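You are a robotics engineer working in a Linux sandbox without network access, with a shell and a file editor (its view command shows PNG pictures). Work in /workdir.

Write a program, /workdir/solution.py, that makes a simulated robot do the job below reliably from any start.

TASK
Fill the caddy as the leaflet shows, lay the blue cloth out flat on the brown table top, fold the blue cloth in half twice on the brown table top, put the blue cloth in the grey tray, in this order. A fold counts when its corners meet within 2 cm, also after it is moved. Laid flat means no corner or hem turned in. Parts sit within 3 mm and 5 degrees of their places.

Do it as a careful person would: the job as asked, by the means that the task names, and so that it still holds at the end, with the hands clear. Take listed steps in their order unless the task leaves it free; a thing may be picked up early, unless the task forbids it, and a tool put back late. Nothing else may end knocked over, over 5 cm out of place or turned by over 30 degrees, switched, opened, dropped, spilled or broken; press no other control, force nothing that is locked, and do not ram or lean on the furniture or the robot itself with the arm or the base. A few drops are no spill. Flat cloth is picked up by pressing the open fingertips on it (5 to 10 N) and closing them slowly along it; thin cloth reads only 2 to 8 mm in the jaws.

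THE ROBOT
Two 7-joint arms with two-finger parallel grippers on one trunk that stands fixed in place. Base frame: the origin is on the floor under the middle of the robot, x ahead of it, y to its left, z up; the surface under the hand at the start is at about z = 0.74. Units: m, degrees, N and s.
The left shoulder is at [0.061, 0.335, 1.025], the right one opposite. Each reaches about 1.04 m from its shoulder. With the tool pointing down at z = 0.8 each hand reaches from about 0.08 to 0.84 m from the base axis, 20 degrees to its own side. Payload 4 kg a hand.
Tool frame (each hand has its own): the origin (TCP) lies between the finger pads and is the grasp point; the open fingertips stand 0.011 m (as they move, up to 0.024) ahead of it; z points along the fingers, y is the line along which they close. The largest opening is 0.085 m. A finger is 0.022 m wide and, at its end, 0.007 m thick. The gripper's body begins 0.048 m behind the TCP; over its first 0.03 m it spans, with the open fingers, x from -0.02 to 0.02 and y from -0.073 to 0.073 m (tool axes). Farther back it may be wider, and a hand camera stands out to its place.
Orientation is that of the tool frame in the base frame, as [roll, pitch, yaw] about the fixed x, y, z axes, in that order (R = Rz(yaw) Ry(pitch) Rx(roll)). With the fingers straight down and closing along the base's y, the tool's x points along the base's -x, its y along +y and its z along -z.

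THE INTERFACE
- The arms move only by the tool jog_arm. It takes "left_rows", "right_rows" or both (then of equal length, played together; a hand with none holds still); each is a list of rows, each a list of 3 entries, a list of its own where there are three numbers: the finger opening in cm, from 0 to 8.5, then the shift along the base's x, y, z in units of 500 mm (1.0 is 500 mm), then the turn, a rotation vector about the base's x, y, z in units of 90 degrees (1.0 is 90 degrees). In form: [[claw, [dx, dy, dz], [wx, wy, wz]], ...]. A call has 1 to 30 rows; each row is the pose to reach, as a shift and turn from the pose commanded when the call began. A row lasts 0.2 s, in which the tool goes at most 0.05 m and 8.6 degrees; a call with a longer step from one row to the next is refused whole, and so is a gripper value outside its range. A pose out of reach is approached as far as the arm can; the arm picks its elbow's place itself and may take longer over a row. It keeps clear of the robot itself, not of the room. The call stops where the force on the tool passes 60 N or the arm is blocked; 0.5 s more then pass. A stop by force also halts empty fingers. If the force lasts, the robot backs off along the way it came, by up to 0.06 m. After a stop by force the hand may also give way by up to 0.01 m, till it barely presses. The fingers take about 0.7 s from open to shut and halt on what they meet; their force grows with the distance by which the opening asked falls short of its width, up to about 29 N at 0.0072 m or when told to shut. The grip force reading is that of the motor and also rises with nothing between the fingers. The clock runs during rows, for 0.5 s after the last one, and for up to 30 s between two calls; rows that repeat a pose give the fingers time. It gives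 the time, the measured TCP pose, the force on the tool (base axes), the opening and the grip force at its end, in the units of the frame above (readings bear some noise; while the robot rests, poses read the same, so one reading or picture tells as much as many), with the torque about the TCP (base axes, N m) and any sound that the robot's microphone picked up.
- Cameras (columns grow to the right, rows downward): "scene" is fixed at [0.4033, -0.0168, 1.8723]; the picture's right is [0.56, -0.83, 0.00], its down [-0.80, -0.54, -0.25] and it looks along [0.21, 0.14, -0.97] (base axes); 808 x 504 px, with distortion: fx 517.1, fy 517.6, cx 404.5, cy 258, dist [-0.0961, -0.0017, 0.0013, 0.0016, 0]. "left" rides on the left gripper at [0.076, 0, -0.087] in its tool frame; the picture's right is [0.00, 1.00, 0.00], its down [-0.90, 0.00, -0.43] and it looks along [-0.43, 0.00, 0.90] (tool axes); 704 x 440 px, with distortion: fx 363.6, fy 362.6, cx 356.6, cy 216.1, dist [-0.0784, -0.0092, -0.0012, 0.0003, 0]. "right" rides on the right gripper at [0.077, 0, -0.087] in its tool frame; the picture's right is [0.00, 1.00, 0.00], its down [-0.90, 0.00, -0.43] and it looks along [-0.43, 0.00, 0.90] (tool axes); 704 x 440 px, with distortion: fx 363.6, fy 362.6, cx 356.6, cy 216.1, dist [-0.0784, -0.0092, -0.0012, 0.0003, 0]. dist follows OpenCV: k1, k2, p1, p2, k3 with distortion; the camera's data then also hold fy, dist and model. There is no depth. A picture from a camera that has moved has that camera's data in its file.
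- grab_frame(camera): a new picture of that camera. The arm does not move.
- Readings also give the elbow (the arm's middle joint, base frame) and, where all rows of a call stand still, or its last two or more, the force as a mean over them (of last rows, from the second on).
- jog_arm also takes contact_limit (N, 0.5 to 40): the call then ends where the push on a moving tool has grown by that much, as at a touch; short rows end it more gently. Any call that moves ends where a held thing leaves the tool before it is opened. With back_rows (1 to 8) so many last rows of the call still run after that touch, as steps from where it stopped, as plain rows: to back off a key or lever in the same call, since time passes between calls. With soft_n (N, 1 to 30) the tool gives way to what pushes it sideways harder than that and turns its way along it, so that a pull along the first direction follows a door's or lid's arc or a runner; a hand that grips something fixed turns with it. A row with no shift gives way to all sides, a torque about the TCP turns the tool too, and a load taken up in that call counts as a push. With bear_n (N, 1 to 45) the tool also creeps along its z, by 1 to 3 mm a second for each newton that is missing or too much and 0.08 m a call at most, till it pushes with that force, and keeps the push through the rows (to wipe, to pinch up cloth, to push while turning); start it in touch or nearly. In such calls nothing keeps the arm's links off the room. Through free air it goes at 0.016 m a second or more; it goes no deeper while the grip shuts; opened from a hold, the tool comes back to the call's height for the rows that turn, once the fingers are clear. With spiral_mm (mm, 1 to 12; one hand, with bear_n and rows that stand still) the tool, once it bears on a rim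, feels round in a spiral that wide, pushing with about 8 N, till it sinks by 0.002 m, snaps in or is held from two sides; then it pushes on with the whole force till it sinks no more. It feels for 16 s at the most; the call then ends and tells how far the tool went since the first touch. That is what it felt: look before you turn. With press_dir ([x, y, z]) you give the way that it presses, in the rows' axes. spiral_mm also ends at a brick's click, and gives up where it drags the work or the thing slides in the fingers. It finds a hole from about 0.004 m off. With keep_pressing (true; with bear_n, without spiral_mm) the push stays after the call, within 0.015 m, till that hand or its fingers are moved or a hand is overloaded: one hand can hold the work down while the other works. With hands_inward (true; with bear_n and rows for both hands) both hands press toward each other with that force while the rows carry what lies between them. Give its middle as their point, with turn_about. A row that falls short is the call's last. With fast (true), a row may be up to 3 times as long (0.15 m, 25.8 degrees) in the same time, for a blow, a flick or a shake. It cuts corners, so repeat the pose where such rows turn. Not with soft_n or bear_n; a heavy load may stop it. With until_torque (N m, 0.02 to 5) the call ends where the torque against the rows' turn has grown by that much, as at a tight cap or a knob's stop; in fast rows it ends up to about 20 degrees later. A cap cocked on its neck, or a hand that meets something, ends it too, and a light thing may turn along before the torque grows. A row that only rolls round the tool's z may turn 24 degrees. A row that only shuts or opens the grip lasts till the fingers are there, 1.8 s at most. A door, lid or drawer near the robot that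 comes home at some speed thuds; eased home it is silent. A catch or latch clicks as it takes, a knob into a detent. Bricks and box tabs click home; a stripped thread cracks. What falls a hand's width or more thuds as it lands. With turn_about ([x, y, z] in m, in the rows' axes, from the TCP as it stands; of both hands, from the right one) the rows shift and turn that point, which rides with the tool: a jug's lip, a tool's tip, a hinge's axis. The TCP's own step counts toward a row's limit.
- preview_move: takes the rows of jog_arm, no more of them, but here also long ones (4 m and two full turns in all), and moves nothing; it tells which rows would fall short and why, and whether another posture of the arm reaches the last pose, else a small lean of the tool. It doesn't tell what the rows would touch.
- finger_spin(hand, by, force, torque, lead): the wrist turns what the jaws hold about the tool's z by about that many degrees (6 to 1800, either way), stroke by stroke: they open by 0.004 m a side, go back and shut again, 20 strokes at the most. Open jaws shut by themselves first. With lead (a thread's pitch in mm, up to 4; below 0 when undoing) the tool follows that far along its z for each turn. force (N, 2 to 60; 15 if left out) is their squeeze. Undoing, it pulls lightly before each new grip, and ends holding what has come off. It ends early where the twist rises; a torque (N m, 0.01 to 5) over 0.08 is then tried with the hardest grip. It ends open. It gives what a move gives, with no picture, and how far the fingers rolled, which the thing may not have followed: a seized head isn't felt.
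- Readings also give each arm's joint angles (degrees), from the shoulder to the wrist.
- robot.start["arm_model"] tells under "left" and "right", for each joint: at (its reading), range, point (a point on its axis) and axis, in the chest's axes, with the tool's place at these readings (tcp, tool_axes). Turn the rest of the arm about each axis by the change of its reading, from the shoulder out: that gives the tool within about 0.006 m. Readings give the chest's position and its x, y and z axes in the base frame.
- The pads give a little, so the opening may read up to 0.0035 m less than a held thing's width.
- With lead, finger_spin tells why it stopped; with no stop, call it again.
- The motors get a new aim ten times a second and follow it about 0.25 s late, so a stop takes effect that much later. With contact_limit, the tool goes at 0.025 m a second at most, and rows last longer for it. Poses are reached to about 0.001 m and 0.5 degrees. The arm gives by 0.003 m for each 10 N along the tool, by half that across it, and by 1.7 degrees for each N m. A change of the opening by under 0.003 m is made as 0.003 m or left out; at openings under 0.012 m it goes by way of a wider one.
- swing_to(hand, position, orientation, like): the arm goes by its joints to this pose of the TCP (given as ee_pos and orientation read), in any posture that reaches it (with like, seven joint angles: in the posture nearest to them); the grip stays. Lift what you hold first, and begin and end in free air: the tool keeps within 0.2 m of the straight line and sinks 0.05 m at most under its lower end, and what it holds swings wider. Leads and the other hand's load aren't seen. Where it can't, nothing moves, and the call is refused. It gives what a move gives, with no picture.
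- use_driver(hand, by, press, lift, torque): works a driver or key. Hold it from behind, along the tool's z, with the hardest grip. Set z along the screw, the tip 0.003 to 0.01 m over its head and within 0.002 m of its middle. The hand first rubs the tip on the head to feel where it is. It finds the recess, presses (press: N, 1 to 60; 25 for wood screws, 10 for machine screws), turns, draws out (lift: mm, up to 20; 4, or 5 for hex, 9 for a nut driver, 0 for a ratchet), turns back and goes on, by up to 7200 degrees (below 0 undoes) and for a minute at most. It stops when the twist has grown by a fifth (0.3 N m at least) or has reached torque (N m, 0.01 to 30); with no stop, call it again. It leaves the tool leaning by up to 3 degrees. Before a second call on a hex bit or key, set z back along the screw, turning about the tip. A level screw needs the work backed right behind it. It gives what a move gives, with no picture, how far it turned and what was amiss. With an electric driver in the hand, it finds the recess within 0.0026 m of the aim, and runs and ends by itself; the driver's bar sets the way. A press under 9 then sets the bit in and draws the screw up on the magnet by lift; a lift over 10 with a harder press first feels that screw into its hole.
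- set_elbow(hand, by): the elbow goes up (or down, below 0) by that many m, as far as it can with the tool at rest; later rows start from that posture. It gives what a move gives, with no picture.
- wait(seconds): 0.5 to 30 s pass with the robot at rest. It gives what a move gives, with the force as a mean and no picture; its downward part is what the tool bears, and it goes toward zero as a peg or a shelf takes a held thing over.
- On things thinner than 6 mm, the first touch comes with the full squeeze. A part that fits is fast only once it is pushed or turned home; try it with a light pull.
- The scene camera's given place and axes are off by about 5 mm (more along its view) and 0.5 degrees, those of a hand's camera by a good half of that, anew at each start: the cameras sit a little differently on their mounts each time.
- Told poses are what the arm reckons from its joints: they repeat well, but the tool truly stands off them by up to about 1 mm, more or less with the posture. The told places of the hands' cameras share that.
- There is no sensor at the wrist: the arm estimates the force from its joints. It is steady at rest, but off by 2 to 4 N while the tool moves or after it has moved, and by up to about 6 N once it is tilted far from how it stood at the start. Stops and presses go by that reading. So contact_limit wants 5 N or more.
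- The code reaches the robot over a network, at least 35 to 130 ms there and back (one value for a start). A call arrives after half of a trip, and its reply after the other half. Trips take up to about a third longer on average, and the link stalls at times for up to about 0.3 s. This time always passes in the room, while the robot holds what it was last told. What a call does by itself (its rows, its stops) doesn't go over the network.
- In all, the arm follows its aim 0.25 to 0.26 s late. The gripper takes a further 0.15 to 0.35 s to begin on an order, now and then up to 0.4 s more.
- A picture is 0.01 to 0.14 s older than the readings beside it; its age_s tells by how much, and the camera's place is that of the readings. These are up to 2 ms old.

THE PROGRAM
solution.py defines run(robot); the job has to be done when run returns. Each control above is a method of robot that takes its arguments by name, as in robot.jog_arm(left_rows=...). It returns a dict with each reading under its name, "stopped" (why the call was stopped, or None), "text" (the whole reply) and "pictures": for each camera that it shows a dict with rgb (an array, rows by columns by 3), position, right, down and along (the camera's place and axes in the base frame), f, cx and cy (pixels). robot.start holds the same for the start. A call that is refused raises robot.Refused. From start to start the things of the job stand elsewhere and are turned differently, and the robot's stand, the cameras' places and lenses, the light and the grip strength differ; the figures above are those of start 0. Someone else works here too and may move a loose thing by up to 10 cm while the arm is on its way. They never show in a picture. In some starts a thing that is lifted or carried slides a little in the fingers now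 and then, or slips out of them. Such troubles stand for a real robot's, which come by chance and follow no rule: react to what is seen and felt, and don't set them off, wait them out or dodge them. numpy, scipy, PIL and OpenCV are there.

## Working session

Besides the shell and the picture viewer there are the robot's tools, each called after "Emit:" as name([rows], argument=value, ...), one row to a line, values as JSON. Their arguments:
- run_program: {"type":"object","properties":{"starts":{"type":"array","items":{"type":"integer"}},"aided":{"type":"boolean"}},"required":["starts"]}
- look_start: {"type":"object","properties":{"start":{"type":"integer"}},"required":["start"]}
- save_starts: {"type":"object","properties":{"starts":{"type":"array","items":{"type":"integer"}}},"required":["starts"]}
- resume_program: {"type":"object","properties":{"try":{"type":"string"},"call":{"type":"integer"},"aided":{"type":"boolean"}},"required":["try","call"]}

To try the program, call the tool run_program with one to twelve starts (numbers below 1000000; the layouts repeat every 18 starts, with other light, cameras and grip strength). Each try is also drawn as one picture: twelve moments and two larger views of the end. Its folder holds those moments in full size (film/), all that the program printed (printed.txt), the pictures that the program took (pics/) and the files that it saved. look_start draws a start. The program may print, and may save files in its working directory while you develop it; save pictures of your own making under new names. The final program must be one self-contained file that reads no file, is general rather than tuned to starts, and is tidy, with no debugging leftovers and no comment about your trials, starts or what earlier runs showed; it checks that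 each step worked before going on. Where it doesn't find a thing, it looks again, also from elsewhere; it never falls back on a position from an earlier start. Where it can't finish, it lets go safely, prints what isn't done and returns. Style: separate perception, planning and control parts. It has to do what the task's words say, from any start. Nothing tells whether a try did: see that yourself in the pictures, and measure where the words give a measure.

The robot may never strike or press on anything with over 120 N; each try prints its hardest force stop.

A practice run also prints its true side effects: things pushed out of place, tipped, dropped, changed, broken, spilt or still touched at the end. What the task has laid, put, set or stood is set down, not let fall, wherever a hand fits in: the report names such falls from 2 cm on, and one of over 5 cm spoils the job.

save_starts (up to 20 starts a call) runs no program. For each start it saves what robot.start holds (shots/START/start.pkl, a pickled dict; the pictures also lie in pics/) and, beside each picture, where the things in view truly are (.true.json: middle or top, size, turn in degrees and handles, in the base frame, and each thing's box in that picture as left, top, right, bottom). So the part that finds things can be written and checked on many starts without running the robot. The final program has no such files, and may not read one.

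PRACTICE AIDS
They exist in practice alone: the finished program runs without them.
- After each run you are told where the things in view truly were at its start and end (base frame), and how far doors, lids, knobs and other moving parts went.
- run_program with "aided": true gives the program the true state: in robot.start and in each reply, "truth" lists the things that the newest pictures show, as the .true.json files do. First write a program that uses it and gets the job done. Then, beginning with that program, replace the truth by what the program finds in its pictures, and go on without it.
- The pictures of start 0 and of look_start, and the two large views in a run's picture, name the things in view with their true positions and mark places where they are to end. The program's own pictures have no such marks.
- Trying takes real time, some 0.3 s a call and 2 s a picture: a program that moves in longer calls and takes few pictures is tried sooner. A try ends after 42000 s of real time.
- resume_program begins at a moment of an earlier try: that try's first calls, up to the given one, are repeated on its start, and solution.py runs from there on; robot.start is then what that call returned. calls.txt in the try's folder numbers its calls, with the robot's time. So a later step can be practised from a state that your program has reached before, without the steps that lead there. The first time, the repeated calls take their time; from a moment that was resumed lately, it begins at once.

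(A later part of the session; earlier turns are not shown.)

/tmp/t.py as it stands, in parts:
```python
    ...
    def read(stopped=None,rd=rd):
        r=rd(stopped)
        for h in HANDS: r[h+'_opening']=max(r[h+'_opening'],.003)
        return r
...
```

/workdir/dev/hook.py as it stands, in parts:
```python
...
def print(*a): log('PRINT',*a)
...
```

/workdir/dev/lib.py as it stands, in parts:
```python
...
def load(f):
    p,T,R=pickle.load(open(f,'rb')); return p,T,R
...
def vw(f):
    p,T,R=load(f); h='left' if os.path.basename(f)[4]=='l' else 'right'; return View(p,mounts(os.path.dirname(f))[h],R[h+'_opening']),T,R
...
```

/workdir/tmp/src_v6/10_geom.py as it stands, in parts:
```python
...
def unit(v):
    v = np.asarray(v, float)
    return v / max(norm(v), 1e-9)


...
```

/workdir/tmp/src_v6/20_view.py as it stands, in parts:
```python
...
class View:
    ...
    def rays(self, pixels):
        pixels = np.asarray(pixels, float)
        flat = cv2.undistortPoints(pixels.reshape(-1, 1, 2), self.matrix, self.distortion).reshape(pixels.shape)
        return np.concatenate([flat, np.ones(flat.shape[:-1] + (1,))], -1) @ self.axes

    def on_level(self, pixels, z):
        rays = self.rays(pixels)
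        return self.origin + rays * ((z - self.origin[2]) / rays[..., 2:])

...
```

```bash
cd /workdir && cat dev/mk.sh dev/v.sh dev/last.sh dev/hook.py dev/xl.py dev/h0.py dev/k2.py dev/k3.py; cat runs/051_start91/log.txt
```

```text
#!/bin/sh
# mk.sh NAME... : dev build
cd /workdir; F=""; for n in "$@"; do F="$F dev/$n.py"; done
cat src/*.py dev/hook.py dev/xl.py $F dev/tail.py > solution.py; python3 dev/names.py solution.py
#!/bin/sh
# v.sh 'python constants' names...
cd /workdir; echo "$1" > dev/const.py; shift; sh dev/mk.sh h0 r0 i7 const "$@"
#!/bin/sh
cd /workdir; for d in $(ls -d runs/* | tail -$1); do echo $d; grep -v "^mount" $d/log.txt | tail -n +2 | sed 's/ d\[.*sw\[[0-9,]*\]//; s/ t[0-9]* rt[0-9]*//; s/ l:\[[-0-9,]*\]/ l/' | cut -c1-200; done; date

# ================= dev hooks
import pickle, time
def log(*a):
    with open('log.txt','a') as f: f.write(' '.join(map(str,a))+'\n')
class Spy:
    def __init__(s,robot):
        s.r=robot; s.start=robot.start; s.Refused=robot.Refused; s.T={}; s.n=0; s.t0=time.time(); s.last=robot.start; s.upd(robot.start); s.k=0
    def upd(s,r):
        for t in r.get('truth',[]): s.T[t['name']]=t
    def __getattr__(s,name):
        def call(**kw):
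            r=getattr(s.r,name)(**kw); s.n+=1; s.upd(r)
            if 'left_ee_pos' in r: s.last=r
            if name=='grab_frame':
                import sys; f=sys._getframe(1); names=[]
                while f and len(names)<4:
                    if f.f_code.co_name not in('picture','<listcomp>','<dictcomp>','g'): names.append(f.f_code.co_name)
                    f=f.f_back
                cam=kw['camera']; s.k+=1; tag=names[1] if names[0]=='look' and len(names)>1 else names[0]
                pickle.dump((r['pictures'][cam],dict(s.T),{k:v for k,v in s.last.items() if k not in('pictures','truth')}),open(f'p{s.n:03d}{cam[0]}_{tag}.pkl','wb'))
            elif r.get('stopped') and 'as much as was asked' not in r['stopped']: log('  STOP',s.n,str(r['stopped'])[:110])
            return r
        return call
    def say(s,tag,hs=HANDS,cloth=True):
        L=s.last; t=s.T.get('blue cloth')
        log(tag,f"#{s.n} t{L['t']:.0f} rt{time.time()-s.t0:.0f}",*[f"|{h[0]} {(np.array(L[h+'_ee_pos'])*1000).round().astype(int).tolist()} F{np.round(L[h+'_force']).astype(int).tolist()} o{L[h+'_opening']*1000:.1f}".replace(', ',',') for h in hs],
            *([str((np.array(t['own_corners'])*1000-[0,0,740]).round().astype(int).tolist()).replace(' ',''),t.get('lies_open')] if t and cloth else []))
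def trace(cls,name,hs=HANDS,cloth=True):
    f=getattr(cls,name)
    def g(self,*a,**k):
        try: r=f(self,*a,**k)
        except Trouble as e: SPY.say(name+' TROUBLE '+str(e),hs,cloth); raise
        SPY.say(name+(' -> '+str(np.round(r,3)) if isinstance(r,(float,bool,np.bool_)) else ''),hs,cloth); return r
    setattr(cls,name,g)
_print=print
def print(*a): log('PRINT',*a)
def _wrap_survey(f):
    def survey(self,*a,**k):
        had={h:self.mounts[h] is None for h in HANDS}; r=f(self,*a,**k)
        for h in HANDS:
            if had[h] and self.mounts[h] is not None: log('mount',h,(self.mounts[h]*1000).round(2))
        return r
    return survey
Eyes.survey=_wrap_survey(Eyes.survey)
def spyfn(name,fmt):
    f=globals()[name]
    def g(*a,**k):
        r=f(*a,**k); log('  ',name,fmt(r,*a)); return r
    globals()[name]=g
arms=eyes=None
def corners(): return np.array(SPY.T['blue cloth']['own_corners'])
def pairs():
    c=corners(); return ' '.join(f'{i}{j}:{norm(c[i]-c[j])*1e3:.0f}' for i,j in itertools.combinations(range(4),2) if norm(c[i]-c[j])<0.08)
def begin(robot):
    global SPY,arms,eyes; SPY=Spy(robot); arms=Arms(SPY); eyes=Eyes(arms); return arms,eyes
def look(tag='look',z=1.06):
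    c=SPY.T['blue cloth']['centre']; arms.travel({h:tool_pose(h,[c[0],c[1]+SIDE[h]*.13,z],-90*SIDE[h]) for h in HANDS},OPEN,over=0.9)
    for h in HANDS: eyes.look(h)
    SPY.say('LOOK '+tag+' '+pairs(),[])
def snap(hs=HANDS):
    for h in hs: eyes.look(h)
def press_pinch(P,w,push,steps=2,lift=0.015):
    arms.follow({h:[p.at_height(TOUCH+0.003)] for h,p in P.items()},step=0.015)
    arms.bear({h:[w,w,w]+list(np.linspace(w,0,steps+1)[1:]) for h in P},push); SPY.say('shut',list(P),False)
    arms.follow({h:[arms.pose(h).shifted([0,0,lift])] for h in P}); SPY.say('pinched',list(P))
def lay(H,end,way,across,wd,yaws,lean=0,step=.02):
    def pp(back,z): return {h:Pose(at(end-way*back+SIDE[h]*wd/2*across,TOUCH+z),yaws[h],tuple(-SIDE[h]*lean*across)) for h in HANDS}
    st=[pp(H+.08,H+.02),pp(H+.05,H-.005),pp(H-.01,H-.035),pp(.03,.022),pp(0,.004)]
    arms.go({h:[st[0][h]] for h in HANDS},step=0.03); SPY.say('hang')
    arms.go({h:[s[h] for s in st[1:]] for h in HANDS},step=step); SPY.say('laid '+pairs())
def release(w=1.5):
    arms.set_jaws(HANDS,w); arms.go({h:[arms.pose(h).shifted([0,0,.05])] for h in HANDS},step=.025); SPY.say('released '+pairs())
def skew(tag,ps=((0,2),(0,3))):
    c=corners()[:,:2]; a,b=arms.pose('left'),arms.pose('right'); u=unit(a.xy-b.xy); v=leftward(u); L=np.column_stack([(c-b.xy)@u,np.abs((c-b.xy)@v)])*1e3
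    log('   SKEW',tag,[(L[i]-L[j]).round().astype(int).tolist() for i,j in ps],'tq',[np.round(SPY.last[h+'_torque'],2).tolist() for h in HANDS])
def pinch2(P,w,push,steps=4,slide=None,lift=0.012,pre=3):
    """slide: hand -> xy shift over the closing"""
    arms.follow({h:[p.at_height(TOUCH+0.003)] for h,p in P.items()},step=0.015)
    ops=[w]*pre+list(np.linspace(w,0,steps+1)[1:]); sh=[0]*pre+list(np.linspace(0,1,steps+1)[1:]); slide=slide or {}
    arms.jog({h:[(arms.pose(h).shifted([0.00015*(k%2)]).shifted(f*np.array(slide.get(h,(0,0)))),o) for k,(o,f) in enumerate(zip(ops,sh))] for h in P},bear_n=push); SPY.say('shut',list(P),False)
    if lift: arms.follow({h:[arms.pose(h).shifted([0,0,lift])] for h in P}); SPY.say('pinched',list(P))
def iron(sw,pin_xy,a,b,gap=.0035,step=.012):
    pn='left' if sw=='right' else 'right'; u=unit(np.subtract(b,a)); best=None
    for y1 in (90,-90):
        for y2 in range(0,360,30):
            S=tool_pose(sw,at(a,TOUCH),bearing(u)+y1); Pn=tool_pose(pn,at(pin_xy,TOUCH),y2)
            sc=min(gap_between_hands(S,Pn),.04)-abs(nearest_angle(S.yaw-bearing(u)-y1,0))/200-(abs(S.yaw-free_yaw(sw,a))+abs(Pn.yaw-free_yaw(pn,pin_xy)))/20000
            if best is None or sc>best[0]: best=(sc,S,Pn)
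    _,S,Pn=best
    arms.travel({sw:S.at_height(.79),pn:Pn.at_height(.79)},0.0,over=.84)
    arms.follow({sw:[S.at_height(TOUCH+.004)],pn:[Pn.at_height(TOUCH+.002)]},step=.015)
    arms.jog({pn:[(arms.pose(pn),0.0)]*3},bear_n=14,keep_pressing=True); SPY.say('pin',HANDS,False)
    p=arms.pose(sw).at_height(TOUCH+gap); arms.follow({sw:[p,p.shifted(np.subtract(b,a)*.65)]},step=step); SPY.say('half')
    arms.follow({sw:[p.shifted(np.subtract(b,a))]},step=step); SPY.say('swiped')
    arms.go({h:[arms.pose(h).shifted([0,0,.04])] for h in HANDS})
def pin_and(sw,pin_xy,a,u):
    pn='left' if sw=='right' else 'right'; best=None
    for y1 in (90,-90):
        for y2 in range(0,360,30):
            S=tool_pose(sw,at(a,TOUCH),bearing(u)+y1); Pn=tool_pose(pn,at(pin_xy,TOUCH),y2)
            sc=min(gap_between_hands(S,Pn),.04)-abs(nearest_angle(S.yaw-bearing(u)-y1,0))/200-(abs(S.yaw-free_yaw(sw,a))+abs(Pn.yaw-free_yaw(pn,pin_xy)))/20000
            if best is None or sc>best[0]: best=(sc,S,Pn)
    _,S,Pn=best
    arms.travel({sw:S.at_height(.79),pn:Pn.at_height(.79)},0.0,over=.84)
    arms.follow({sw:[S.at_height(TOUCH+.008)],pn:[Pn.at_height(TOUCH+.002)]},step=.015)
    arms.jog({pn:[(arms.pose(pn),0.0)]*3},bear_n=10,keep_pressing=True); return S
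def diag():
    c=corners(); return f"D{norm(c[0]-c[2])*1e3:.0f},{norm(c[1]-c[3])*1e3:.0f} S{[round(norm(c[k]-c[k-3])*1e3) for k in range(4)]}".replace(', ',',')
def metrics(c): return f"sh {c.share:.2f}"+(f" L{(c.lengths*1e3).round().astype(int).tolist()} d{(c.diagonals*1e3).round().astype(int).tolist()} g{[(round(k.gap*1e3),round(k.angle)) for k in c.corners]} sw{[round(c.swerve(*s)*1e3) for s in c.sides]}".replace(', ',',') if all(k.gap<.04 and abs(k.angle-90)<32 for k in c.corners) else '')
_look=ClothHands.look
def look(self):
    c=_look(self); SPY.say('LOOK '+metrics(c)+' '+(diag() if c.share>.8 else pairs()),[]); return c
ClothHands.look=look
def rel(h):
    c=corners(); p=arms.pose(h); d=np.linalg.norm(c-p.pos,axis=1); k=int(np.argmin(d))
    if d[k]>.09: return f"{h[0]}:{[round(p.rotation.inv().apply(q-p.pos)[1]*1e3) for q in c]}o{arms.opening(h)*1e3:.1f}".replace(' ','')
    return f"{h[0]}:c{k}{(p.rotation.inv().apply(c[k]-p.pos)*1e3).round().astype(int).tolist()}o{arms.opening(h)*1e3:.1f}y{p.yaw:.0f}".replace(' ','')
def after(cls,name,pics=False):
    f=getattr(cls,name)
    def g(self,*a,**k):
        r=f(self,*a,**k); hs=[h for h in HANDS if arms.jaws[h]==0 and arms.pose(h).pos[2]<1.045]
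        log(' ',name,f'#{SPY.n}',f'{r:.3f}' if isinstance(r,float) else '',*[rel(h) for h in hs],pairs())
        if pics: snap(hs)
        return r
    setattr(cls,name,g)
after(ClothHands,'take',True); after(ClothHands,'stretch'); after(ClothHands,'lay',True)
spyfn('plan_work_area',lambda r,*a:r); spyfn('plan_pull',lambda r,e,by,p:f'{by*1e3:.0f}')
_do=Job.do
def do(self):
    global arms,eyes; arms,eyes=self.arms,self.eyes; _do(self); SPY.say('END '+pairs(),[])
Job.do=do
def worst():
    c=corners(); return max(norm(c[i]-c[j]) for i,j in itertools.combinations(range(4),2))*1e3
_centred=Folding.centred
def centred(self,hold):
    r=_centred(self,hold); c=corners()[:,:2]; u=leftward(unit(hold.pinches['left'].xy-hold.pinches['right'].xy))
    log('  CENTRED moved',*[f"{(r.pinches[h].xy-hold.pinches[h].xy)@u*1e3:+.1f}" for h in HANDS],'right off truth',f"{(r.pinches['right'].xy-c.mean(0))@u*1e3:+.1f}",'layers',[round(float((r.pinches['right'].xy-(c[i]+c[j])/2)@u*1e3),1) for i,j in itertools.combinations(range(4),2) if norm(c[i]-c[j])>.2 and (j-i)%2]); return r
Folding.centred=centred
_sharp=sharpened
def sharpened(view,corner,z):
    r=_sharp(view,corner,z); P=Placed(r,bearing(corner.inward)-45); log('  SHARP moved',((r-corner.xy)*1e3).round(1),'corners uv',(P.local(corners()[:,:2])*1e3).round().astype(int).tolist()); return r
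_feel=ClothHands.feel
def feel(self,poses):
    w=worst(); r=_feel(self,poses); log('  FEEL',[round(float(z-p.pos[2])*1e3,2) for z,p in zip(r,poses)],f'worst {w:.0f}>{worst():.0f}'); return r
ClothHands.feel=feel
_real=run
def run(robot):
    global SPY; SPY=Spy(robot); _real(SPY)
def corners_meet(self, cloth):
    corner = cloth.corner_toward(self.bed.way - 135)
    pose = fingertip_pose("right", corner.xy, corner.inward, self.posts)
    tip = sharpened(self.hands.hover({"right": pose}, OPEN)["right"], corner, TABLE + self.bed.floor + 0.002)
    self.hands.feel([replace(pose, pos=at(tip + inset * corner.inward, TOUCH + self.bed.floor)) for inset in (0.01, 0.014, 0.018, 0.022, 0.042)])
    return worst() < 18
Folding.corners_meet=corners_meet
Job.ATTEMPTS=2
def swing(F,centre,r0,a0,a1,h,n=12,pics=(3,6,9),hand='left',shrink=1.):
    """the held lip round centre from bearing a0 to a1; h(share) height"""
    y0=arms.pose(hand).yaw; path=[]
    for k in range(1,n+1):
        s=k/n; z=h(s); r=math.sqrt(r0**2-shrink*z*z); a=a0+s*(a1-a0)
        path.append(turned_pose(hand,at(centre+r*direction(a),TOUCH+z),y0+a-a0))
    k0=0
    for k in list(pics)+[n]:
        why=arms.follow({hand:path[k0:k]},step=.025); k0=k; eyes.look('right')
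        log('  swing',k,why or '',(F.local(corners()[:,:2])*1e3).round().astype(int).tolist(),((corners()[:,2]-.74)*1e3).round().astype(int).tolist())
def lab(H,key,flat):
    cloth=H.look(); a,b=sorted(cloth.side_toward(90),key=lambda p:p[0]); u=unit(b-a); v=-leftward(u); O=(a+b)/2; F=Placed(O,bearing(u))
    spot=b-.013*u+.005*v; pin=tool_pose('left',at(spot,TOUCH),bearing(u)-180)
    hold=Hold({'left':pin},{},0,0,jaws=3.8,push=6.,drift=at(.019*v,0)); H.take(hold)
    arms.travel({'right':tool_pose('right',[O[0],O[1]-.36,.95],-270)},OPEN)
    centre=O+.024*v; r0=norm(arms.pose('left').xy-centre); a0=bearing(arms.pose('left').xy-centre)
    for Z in HEIGHTS:
        h=lambda s: .006+(Z-.006)*min(1,s/.1,(1-s)/.1)
        swing(F,centre,r0,a0,a0-180,h); log('RESULT',Z,pairs())
        if Z!=HEIGHTS[-1]: swing(F,centre,r0,a0-180,a0,h,pics=(6,))
    H.release(['left']); H.look()
-0.2 (-180, -180) 0.205 1.056 None |l lean[0,0] y-180 err1 J[60,16,-14,86,4,78,-74] |r lean[-24,0] y-180 err1 J[26,-5,25,114,2,94,-2] t8
-0.2 (-180, -180) 0.205 0.91 None |l lean[0,0] y-180 err1 J[61,25,-13,102,7,54,-76] |r lean[-5,0] y-180 err1 J[28,-8,26,142,4,50,-5] t9
-0.2 (-180, -180) 0.345 0.9 None |l lean[0,0] y-180 err1 J[47,33,-11,90,6,58,-60] |r lean[-5,0] y-180 err1 J[23,14,29,124,-8,50,11] t11
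-0.05 (-360, -180) 0.205 1.056 None |l lean[-10,17] y-360 err10 J[9,37,-86,92,25,102,83] |r lean[-17,-17] y-180 err1 J[-13,17,-74,103,10,96,-64] t22
-0.05 (-360, -180) 0.205 0.91 None |l lean[-2,4] y-360 err0 J[4,39,-84,120,40,66,72] |r lean[-12,-13] y-180 err1 J[-5,26,-66,124,20,65,-74] t24
-0.05 (-360, -180) 0.345 0.9 None |l lean[0,0] y-360 err1 J[-7,47,-80,110,50,69,88] |r lean[0,0] y-180 err1 J[-20,27,-63,120,31,52,-61] t26
-0.15 (-360, -360) 0.205 1.056 None |l lean[-1,3] y-360 err1 J[16,34,-85,90,32,89,78] |r lean[-23,-8] y-308 err1 J[45,-4,25,113,1,94,-148] t32
-0.15 (-360, -360) 0.205 0.91 None |l lean[0,0] y-360 err0 J[20,42,-75,110,44,66,68] |r lean[-3,-1] y-308 err1 J[47,-9,25,143,5,48,-153] t34
-0.15 (-360, -360) 0.345 0.9 None |l lean[0,0] y-360 err1 J[11,49,-72,97,50,72,86] |r lean[-4,-1] y-318 err1 J[37,13,33,125,-9,48,-135] t36
0.04 (-270, -90) 0.205 1.056 None |l lean[-16,18] y-270 err1 J[-13,28,-88,102,16,98,10] |r lean[-11,-18] y-90 err1 J[9,30,-78,94,20,99,0] t45
0.04 (-270, -90) 0.205 0.91 None |l lean[-11,13] y-270 err2 J[-7,35,-78,123,28,69,2] |r lean[-4,-6] y-90 err0 J[5,32,-76,120,32,63,-8] t48
0.04 (-270, -90) 0.345 0.9 None |l lean[0,0] y-270 err1 J[-24,38,-78,120,44,60,13] |r lean[0,0] y-90 err1 J[-7,39,-72,112,43,62,6] t50
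-0.19 (-270, -90) 0.205 1.056 None |l lean[0,0] y-270 err0 J[27,27,-65,86,24,83,-3] |r lean[-24,-2] y-90 err1 J[-70,33,-110,112,15,99,42] t55
-0.19 (-270, -90) 0.205 0.91 None |l lean[0,0] y-270 err1 J[31,36,-59,104,35,61,-12] |r lean[-5,0] y-90 err1 J[-76,34,-110,140,33,62,32] t56
-0.19 (-270, -90) 0.345 0.9 None |l lean[0,0] y-270 err1 J[21,44,-56,91,38,66,4] |r lean[-5,0] y-90 err1 J[-53,41,-83,122,42,66,38] t58
```

```bash
cd /workdir && cat dev/m.py | head -30; python3 dev/m.py tmp/a.png 2 1.0 runs/051_start91/p010l_snap.pkl runs/051_start91/p021l_snap.pkl runs/051_start91/p022r_snap.pkl runs/051_start91/p029r_snap.pkl
```

```text
# m.py out cols scale files...
exec(open('/workdir/dev/lib.py').read()); sys.path.insert(0,'dev'); import vis
ims=[]
for f in sys.argv[4:]:
    im=np.ascontiguousarray(load(f)[0]['rgb'][...,::-1]) if f.endswith('pkl') else cv2.imread(f)
    im=cv2.resize(im,None,fx=float(sys.argv[3]),fy=float(sys.argv[3]),interpolation=cv2.INTER_AREA); cv2.putText(im,'/'.join(f.split('/')[-2:])[9:-4],(2,12),0,.4,(0,255,255),1); ims.append(im)
cv2.imwrite(sys.argv[1],vis.grid(ims,int(sys.argv[2])))
```

View /workdir/tmp/a.png

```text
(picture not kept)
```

```bash
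cd /workdir && cat > dev/t41.py <<'E'
exec(open('/workdir/dev/lib.py').read())
obs=[('p010l',(356,111)),('p021l',(377,20)),('p022r',(306,20)),('p029r',(356,275))]
A=[];b=[]
for f,px in obs:
    v,T,R=vw(f'runs/051_start91/{f}_snap.pkl'); r=v.rays(np.array([px],float))[0]; n=unit([r[2],-r[0]]); A.append(n); b.append(n@v.origin[[0,2]])
    print(f,v.origin,[ (z,v.on_level(np.array([px],float),z)[0,0].round(3)) for z in (.66,.70,.74,.78)])
x=np.linalg.lstsq(np.array(A),np.array(b),rcond=None); print(x[0].round(4),np.array(A)@x[0]-b)
v,T,R=vw('runs/051_start91/p029r_snap.pkl'); print('table edge',v.on_level(np.array([[356,213]],float),.74)*1e3)
E
python3 dev/t41.py
```

```text
p010l [0.13 0.08 1.  ] [(0.66, np.float64(0.173)), (0.7, np.float64(0.168)), (0.74, np.float64(0.163)), (0.78, np.float64(0.159))]
p021l [0.22 0.08 0.98] [(0.66, np.float64(0.14)), (0.7, np.float64(0.15)), (0.74, np.float64(0.161)), (0.78, np.float64(0.171))]
p022r [ 0.21 -0.01  0.99] [(0.66, np.float64(0.146)), (0.7, np.float64(0.154)), (0.74, np.float64(0.162)), (0.78, np.float64(0.17))]
p029r [0.41 0.   1.09] [(0.66, np.float64(0.111)), (0.7, np.float64(0.139)), (0.74, np.float64(0.166)), (0.78, np.float64(0.194))]
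[0.16 0.74] [ 0. -0. -0.  0.]
table edge [[245.21  -0.52 740.  ]]
```

```bash
cd /workdir; cat runs/050_start80/log.txt | cut -c1-220; ls runs/050_start80; grep -h plan_work_area runs/049_*/log.txt runs/040_*/log.txt runs/037_*/log.txt | sed 's/.*near=//; s/[a-z=()]//g' | awk '{printf "%.3f %.3f %.3f\n",$1,$2,$3}' | sort -u -k3,3n | head -40
```

```text
mount left [ 0.78  1.25  2.96 -0.63 -0.37 -2.37]
mount right [-2.13  3.34  4.92 -0.32 -0.65  0.3 ]
LOOK sh 0.50 L[143,295,142,297] d[329,328] g[(5,85),(3,84),(3,85),(0,91)] sw[2,3,2,5] 01:4 23:8 #3 t256 rt6 [[663,-101,1],[663,-103,5],[367,-104,1],[373,-99,1]] 0.51
  take #7  l:[121,124,118,114]o2.5 01:4 23:7
  swing 3  [[144, -148], [143, -148], [-148, -142], [-143, -138]] [1, 5, 1, 1]
  swing 6  [[120, -175], [108, -172], [-148, -142], [-143, -138]] [16, 7, 1, 1]
  swing 9  [[-18, -212], [-25, -208], [-148, -142], [-143, -138]] [6, 1, 1, 1]
  swing 12  [[-139, -154], [-136, -155], [-153, -137], [-146, -134]] [6, 1, 1, 1]
RESULT 0.03 01:6 02:23 03:22 12:25 13:23 23:8
  swing 6  [[-117, -174], [-126, -155], [-153, -137], [-146, -134]] [9, 17, 1, 1]
  swing 12  [[142, -155], [140, -157], [-153, -136], [-147, -133]] [1, 2, 1, 1]
  swing 3  [[142, -154], [140, -155], [-153, -137], [-147, -133]] [1, 1, 1, 1]
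  swing 6  [[100, -185], [91, -181], [-153, -137], [-147, -133]] [4, 1, 1, 1]
  swing 9  [[-39, -201], [-43, -195], [-153, -136], [-147, -133]] [4, 1, 1, 1]
  swing 12  [[-142, -154], [-136, -153], [-154, -136], [-147, -133]] [4, 1, 1, 1]
RESULT 0.06 01:7 02:22 03:22 12:25 13:23 23:8
LOOK sh 0.28 L[135,165,133,150] d[204,209] g[(4,96),(1,101),(12,87),(4,92)] sw[1,13,2,8] 01:5 02:25 03:24 12:25 13:23 23:8 #35 t299 rt325 [[377,-116,4],[380,-114,1],[361,-97,1],[368,-94,1]] 0.28
calls.txt
film
film.png
log.txt
p001r_run.pkl
p002l_look.pkl
p003r_look.pkl
p008l_snap.pkl
p011r_swing.pkl
p013r_swing.pkl
p015r_swing.pkl
p017r_swing.pkl
p019r_swing.pkl
p021r_swing.pkl
p023r_swing.pkl
p025r_swing.pkl
p027r_swing.pkl
p029r_swing.pkl
p034l_look.pkl
p035r_look.pkl
pics
printed.txt
solution.py
0.330 -0.402 0.057
0.363 -0.492 0.060
0.363 -0.495 0.063
0.366 -0.453 0.096
0.330 -0.402 0.138
0.330 -0.405 0.150
0.330 -0.399 0.183
0.330 -0.348 0.186
0.366 -0.351 0.195
0.363 -0.348 0.201
0.330 -0.348 0.204
0.363 -0.399 0.219
0.366 -0.402 0.222
0.363 -0.348 0.234
0.366 -0.402 0.243
0.366 -0.402 0.252
0.363 -0.300 0.255
0.366 -0.348 0.258
0.330 -0.348 0.333
0.330 -0.348 0.336
0.330 -0.495 0.339
0.330 -0.402 0.342
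0.330 -0.450 0.378
0.330 -0.450 0.381
0.363 -0.348 0.387
```

```bash
cd /workdir && cat dev/mock.py dev/r0.py dev/tail.py dev/o.py dev/lg2.py; cat src/80_caddy_job.py | head -60
```

```text
exec(open('/workdir/dev/lib.py').read())
for _f in sorted(glob.glob('/workdir/src/[6-9]*.py')): exec(compile(open(_f).read(),_f,'exec'))
MOST=globals().get('MOST',8)
class Mock:
    class Refused(Exception): pass
    def __init__(s):
        s.P={h:RESTING[h] for h in HANDS}; s.o={h:.085 for h in HANDS}; s.t=0; s.start=s.read(); s.lean=0
    def read(s,stopped=None):
        r={'stopped':stopped,'t':s.t}
        for h,p in s.P.items():
            j=(p.yaw-free_yaw(h,p.pos))*(1 if h=='right' else -1)
            r.update({h+'_ee_pos':p.pos.copy(),h+'_orientation':p.rotation.as_euler('xyz',degrees=True),h+'_joint angles':[0]*6+[j],h+'_opening':s.o[h],h+'_force':[0,0,0]})
        return r
    def jog_arm(s,left_rows=None,right_rows=None,fast=False,contact_limit=None,**k):
        R={h:r for h,r in(('left',left_rows),('right',right_rows)) if r}; base=dict(s.P); n=len(list(R.values())[0]); assert n<=30 and all(len(r)==n for r in R.values())
        for i in range(n):
            for h,r in R.items():
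                c,d,w=r[i]; assert 0<=c<=8.5; b=base[h]; q=pose_of(b.pos+np.array(d)*.5,Rotation.from_rotvec(np.array(w)*90,degrees=True)*b.rotation,s.P[h].yaw); f=3 if fast else 1
                assert norm(q.pos-s.P[h].pos)<=.05*f and (q.rotation*s.P[h].rotation.inv()).magnitude()<=math.radians(8.6*f),(h,i,q,s.P[h])
                s.P[h]=q; s.o[h]=max(c/100,.002); s.lean=max(s.lean,norm(q.lean))
                if abs(q.yaw-free_yaw(h,q.pos))>153: print('   yaw limit',h,q.pos,q.yaw)
            s.t+=.2
            if gap_between_hands(*s.P.values())<0.004: print('   hands near',s.P)
            if contact_limit==5 and norm(s.P['left'].xy-s.P['right'].xy)>getattr(s,'taut',.27): s.t+=.5; return s.read('force')
        s.t+=.5; return s.read()
def stored(a):
    b=a.replace('l_','r_'); n=int(a.split('/p')[-1][:3]); b=b.replace(f'/p{n:03d}',f'/p{n+1:03d}'); (va,T,_),(vb,T,_)=vw(a),vw(b); return find_cloth([va,vb],T['blue cloth']['centre'][:2])
def resume(robot,area,ml,mr):
    begin(robot); eyes.mounts={'left':np.array(ml)/1000,'right':np.array(mr)/1000}
    log('mount left',np.array(ml)); log('mount right',np.array(mr))
    if 'blue cloth' not in SPY.T: eyes.look('right')
    return ClothHands(arms,eyes,WorkArea(*area),SPY.T['blue cloth']['centre'][:2])
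_run=run
def run(robot):
    try: _run(robot)
    except Exception:
        import traceback; log(traceback.format_exc()[-900:])
# o.py out cols half res files... : ortho views round the cloth with true corners
exec(open('/workdir/dev/lib.py').read()); sys.path.insert(0,'dev'); import vis
def ortho(f,half,res,c=None):
    v,T,R=vw(f); t=T['blue cloth']; c=np.array(t['centre'][:2]) if c is None else c
    g=Grid(c-half,c+half,res); im=v.sample(v.rgb,g.level(.742))[::-1,::-1,::-1].clip(0,255).astype(np.uint8).copy()
    px=lambda q:(int(round((c[1]+half-q[1])/res))-1,int(round((c[0]+half-q[0])/res))-1)
    for k,q in enumerate(t['own_corners']):
        q=np.array(q); a=px(v.origin+(q-v.origin)*(.742-v.origin[2])/(q[2]-v.origin[2])); cv2.circle(im,a,3,(0,0,255),1); cv2.putText(im,str(k),(a[0]+5,a[1]-5),0,0.45,(0,255,255),1)
    d=f.split('/'); cv2.putText(im,f"{d[-2][:3]}/{d[-2][9:]} {d[-1][1:5]} {t['lies_open']}",(3,14),0,0.45,(255,255,255),1); return im
if __name__=='__main__':
    cv2.imwrite(sys.argv[1],vis.grid([ortho(f,float(sys.argv[3]),float(sys.argv[4])) for f in sys.argv[5:]],int(sys.argv[2])))
import sys,re
# compact: only the folding phases + a count of spreading passes
for d in sys.argv[1:]:
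    L=[l.rstrip() for l in open(d+'/log.txt') if not re.match(r'mount|\s+plan_|\s+stretch',l)]
    print('==',d); out=[]; passes=0; last=None; fold=False
    for i,l in enumerate(L):
        s=re.sub(r' d\[.*sw\[[0-9,]*\]','',l); s=re.sub(r' t\d+ rt\d+','',s); s=re.sub(r' l:\[[-0-9,]*\]',' l',s); s=re.sub(r' r:\[[-0-9,]*\]',' r',s); s=s.replace(', ',','); s=re.sub(r' L\[[0-9,]*\]','',s); s=re.sub(r'SHARP moved.*corners uv','uv',s)
        if not fold and re.match(r'\s+take #\d+\s+lo[\d.]+ ro[\d.]+\s*$',s) and last and 'D' in last:
            fold=True; print(f'  ({passes} passes)',last); passes=0
        if 'PRINT' in s or 'STOP' in s or 'Error' in s:
            print(s[:150]); fold=False if 'anew' in s else fold; continue
        if fold:
            if s.startswith('LOOK'): s=re.sub(r'\[\[.*\]\]',lambda m:'z'+str([int(x.split(',')[2]) for x in m.group(0)[2:-2].split('],[')]).replace(' ',''),s)
            if not s.strip().startswith('lay'): print(s[:120])
        elif s.strip().startswith('take'): passes+=1
        elif s.startswith('LOOK'): last=s
    if not fold: print(f'  ({passes} passes)',last)
# ---------------------------------------------------------------- the job: the caddy

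class CaddyWork:
    """Puts the parts into the caddy with the left hand, in the leaflet's order."""

    HAND = "left"
    NUDGES = np.array([(0, 0), (0, 0), (1, 0), (-1, 0), (0, 1), (0, -1), (1, 1), (-1, -1), (1, -1), (-1, 1)]) * 0.0014

    def __init__(self, arms, eyes):
        self.arms, self.eyes = arms, eyes
        self.caddy, self.loose, self.seated, self.views = None, {}, [], []

    def fill(self, views):
        self.scan(views)
        for part in PARTS:
            for attempt in itertools.count(1):
                try:
                    self.put(part)
                    break
                except Trouble as trouble:
                    if attempt == 6:
                        raise Trouble(f"the {part.name} is not in the caddy: {trouble}")
                    print(f"{part.name}: {trouble}; looking again")
                    self.arms.let_go()
                    self.scan(self.eyes.survey([self.HAND], attempt - 1))
        return self.caddy

    def scan(self, views):
        """Finds the caddy and the parts that are not in it."""
        self.views = views
        self.locate_caddy(views)
        self.loose = {part: find_part(views, part, TABLE_GRID) for part in PARTS if part not in self.seated}

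    def locate_caddy(self, views=None):
        like = self.caddy.yaw if self.seated else None
        self.caddy = self.eyes.search("caddy", lambda seen: find_caddy(seen, TABLE_GRID, self.in_caddy(), like), [self.HAND], views)

    def hole(self, part):
        return at(self.caddy.point([part.place, 0]), CADDY_FLOOR)

    def in_caddy(self):
        return [(part, Stance(self.hole(part))) for part in self.seated]

    def posts(self, but=None):
        standing = [(p, s) for p, s in [*self.loose.items(), *self.in_caddy()] if p != but and s and s.upright]
        return [post for part, stance in standing for post in part_posts(part, stance.foot)]

    def put(self, part):
        if self.loose[part] is None:
            self.loose[part] = self.eyes.search(part.name, lambda seen: find_part(seen, part, TABLE_GRID), [self.HAND])
        if not self.loose[part].upright:
            self.stand_up(part)
        grip = self.pick(part)
        self.insert(part, *self.aim(part, grip))
        self.check_seat(part)

    def close_look(self, part, pose):
        """Looks at a loose part from this pose. Returns whether it is still where it was thought to be."""
        self.arms.travel({self.HAND: pose}, OPEN, over=0.9)
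        view, before = self.eyes.look(self.HAND), self.loose[part]
```

```bash
cd /workdir && for d in runs/049_*; do grep -m1 LOOK $d/log.txt | grep -o '#[0-9]* t[0-9]* rt[0-9]*' | tr '\n' ' '; grep LOOK $d/log.txt | tail -1 | grep -o '#[0-9]* t[0-9]* rt[0-9]*'; done; grep -B2 -A3 "left the tool" runs/0{37,40,49}_*/log.txt | grep -v mount | cut -c1-170 | head -50; cat dev/sub.py; python3 -c "
import pickle;s=pickle.load(open('shots/0/start.pkl','rb'));print([j['range'] for j in s['arm_model']['right']['joints']] if 'joints' in s['arm_model']['right'] else s['arm_model']['right'])" | cut -c1-600
```

```text
#95 t132 rt430 #592 t1003 rt7366
#96 t141 rt444 #622 t1043 rt7184
#90 t127 rt391 #264 t400 rt2588
#90 t137 rt456 #518 t872 rt5856
#91 t133 rt411 #518 t823 rt5697
#91 t128 rt405 #301 t454 rt3172
#96 t149 rt471 #580 t1052 rt7316
#90 t126 rt417 #386 t616 rt4319
#91 t140 rt420 #659 t1061 rt7437
#113 t173 rt551 #590 t972 rt6656
#102 t136 rt433 #490 t771 rt5200
#98 t136 rt441 #594 t944 rt6499
runs/037_start67/log.txt-  take #129  l:c2[8,-13,32]o2.0y-187 r:c1[25,-23,26]o1.2y-243 
runs/037_start67/log.txt-  stretch #133 0.240 
runs/037_start67/log.txt:  STOP 135 stopped in row 20 (right hand): the held thing left the tool; the commanded pose is now the measured one
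runs/037_start67/log.txt:PRINT cloth: stopped in row 20 (right hand): the held thing left the tool; the commanded pose is now the measured one; looking again
runs/037_start67/log.txt-LOOK sh 0.53  #142 t216 rt1424 [[318,-224,-16],[583,-163,17],[496,-49,1],[344,66,1]] 0.57
runs/037_start67/log.txt-  take #147  l:c3[8,11,35]o2.0y-370 r:c0[-34,11,24]o2.0y-185 
runs/037_start67/log.txt-  stretch #151 0.205 
--
runs/040_start78/log.txt:  STOP 52 stopped in row 7 (left hand): the held thing left the tool; the commanded pose is now the measured one
runs/040_start78/log.txt:PRINT putty tub: stopped in row 7 (left hand): the held thing left the tool; the commanded pose is now the measured one; looking again
runs/040_start78/log.txt-PRINT putty tub: it is not where it was; looking again
runs/040_start78/log.txt-   plan_work_area WorkArea(near=0.36300000000000016, right=-0.34799999999999975, left=0.23400000000000076)
runs/040_start78/log.txt-LOOK sh 0.21 01:68 #157 t206 rt680 [[484,163,6],[540,124,1],[625,11,1],[605,227,1]] 0.23
--
runs/040_start79/log.txt:  STOP 54 stopped in row 7 (left hand): the held thing left the tool; the commanded pose is now the measured one
runs/040_start79/log.txt:PRINT putty tub: stopped in row 7 (left hand): the held thing left the tool; the commanded pose is now the measured one; looking again
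runs/040_start79/log.txt-   plan_work_area WorkArea(near=0.33, right=-0.4979999999999999, left=0.33900000000000086)
runs/040_start79/log.txt-LOOK sh 0.23 L[157,128,101,150] d[161,208] g[(-1,119),(2,79),(6,110),(5,68)] sw[13,13,16,23] 01:60 #113 t185 rt559 [[415,0,14],[443,-52,1],[563,-
runs/040_start79/log.txt-  take #118  l:c0[27,0,15]o2.0y-371 r:c2[21,1,20]o2.4y-253 01:45
--
runs/040_start82/log.txt:  STOP 16 stopped in row 4 (left hand): the held thing left the tool; the commanded pose is now the measured one
runs/040_start82/log.txt:PRINT screen cleaner: stopped in row 4 (left hand): the held thing left the tool; the commanded pose is now the measured one; looking again
runs/040_start82/log.txt-   plan_work_area WorkArea(near=0.33, right=-0.34799999999999975, left=0.33600000000000085)
runs/040_start82/log.txt-LOOK sh 0.19 03:71 #102 t148 rt476 [[477,156,15],[517,68,2],[624,3,1],[545,169,1]] 0.19
runs/040_start82/log.txt-  take #106  l:c3[0,-35,28]o3.2y-108 r:c2[10,0,12]o2.9y-227 
--
runs/040_start83/log.txt-LOOK sh 0.56 13:33 #116 t174 rt751 [[448,195,1],[607,-2,1],[462,-223,7],[579,-19,3]] 0.56
runs/040_start83/log.txt-  take #120  l:c0[19,-8,35]o6.0y-134 r:c1[-3,9,32]o2.0y-153 13:33
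runs/040_start83/log.txt:  STOP 124 stopped in row 5 (right hand): the held thing left the tool; the commanded pose is now the measured one
runs/040_start83/log.txt-  stretch #124 0.205 13:40 23:55
runs/040_start83/log.txt-PRINT cloth: it slipped out of the fingers; looking again
runs/040_start83/log.txt-LOOK sh 0.23 02:68 12:79 #132 t201 rt949 [[509,89,4],[493,-50,9],[480,28,1],[410,-40,2]] 0.24
--
runs/040_start84/log.txt:  STOP 52 stopped in row 5 (left hand): the held thing left the tool; the commanded pose is now the measured one
runs/040_start84/log.txt:PRINT putty tub: stopped in row 5 (left hand): the held thing left the tool; the commanded pose is now the measured one; looking again
runs/040_start84/log.txt-   plan_work_area WorkArea(near=0.33, right=-0.3989999999999998, left=0.18300000000000072)
runs/040_start84/log.txt-LOOK sh 0.21 01:66 13:75 #112 t166 rt532 [[388,103,12],[441,65,1],[524,-33,1],[485,125,7]] 0.22
runs/040_start84/log.txt-  take #117  l:c0[30,3,15]o2.5y-361 r:c2[14,-10,19]o2.0y-235 01:53 13:66
--
runs/040_start86/log.txt-LOOK sh 0.69  #109 t172 rt846 [[439,134,1],[359,-41,12],[573,-119,1],[582,104,22]] 0.68
runs/040_start86/log.txt-  take #113  l:c0[-1,29,32]o2.0y-202 r:c1[3,28,30]o2.0y-202 
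runs/040_start86/log.txt:  STOP 117 stopped in row 5 (right hand): the held thing left the tool; the commanded pose is now the measured one
runs/040_start86/log.txt-  stretch #117 0.204 
runs/040_start86/log.txt-PRINT cloth: it slipped out of the fingers; looking again
runs/040_start86/log.txt-LOOK sh 0.23 02:80 03:74 23:9 #125 t201 rt1063 [[471,56,8],[496,-95,20],[509,-14,1],[501,-11,1]] 0.23
--
runs/049_start94/log.txt-  stretch #364 0.230 
runs/049_start94/log.txt-PRINT cloth: it slipped out of the fingers; looking again
runs/049_start94/log.txt:  STOP 366 stopped in row 6 (right hand): the held thing left the tool; the commanded pose is now the measured one
runs/049_start94/log.txt-LOOK sh 0.28 13:50 #374 t675 rt4694 [[501,93,5],[503,-62,1],[687,-32,1],[510,-112,1]] 0.29
def sub(f,a,b):
    f='/workdir/'+f; s=open(f).read(); assert a in s,(f,a); open(f,'w').write(s.replace(a,b))
{'at': [6.15, 35.81, -35.35, 72.36, 20.29, 77.88, 139.51], 'range': [[-175.0, 175.0], [-126.0, 126.0], [-175.0, 175.0], [2.0, 145.0], [-175.0, 175.0], [-117.0, 117.0], [-175.0, 175.0]], 'point': [[0.06, -0.33, -0.1284], [0.0606, -0.3353, 0.0], [0.1836, -0.3285, 0.1706], [0.3025, -0.3105, 0.3434], [0.454, -0.1733, 0.302], [0.5327, -0.106, 0.2798], [0.5328, -0.1058, 0.1124]], 'axis': [[0.0, 0.0, 1.0], [-0.1071, 0.9943, 0.0], [-0.5817, -0.0626, -0.811], [-0.5538, 0.7607, 0.3385], [-0.744, -0.6347, 0.2091], [-0.6491, 0.7607, -0.0006], [-0.001, -0.0001, 1.0]], 'slides': [False, False, False, False,
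```

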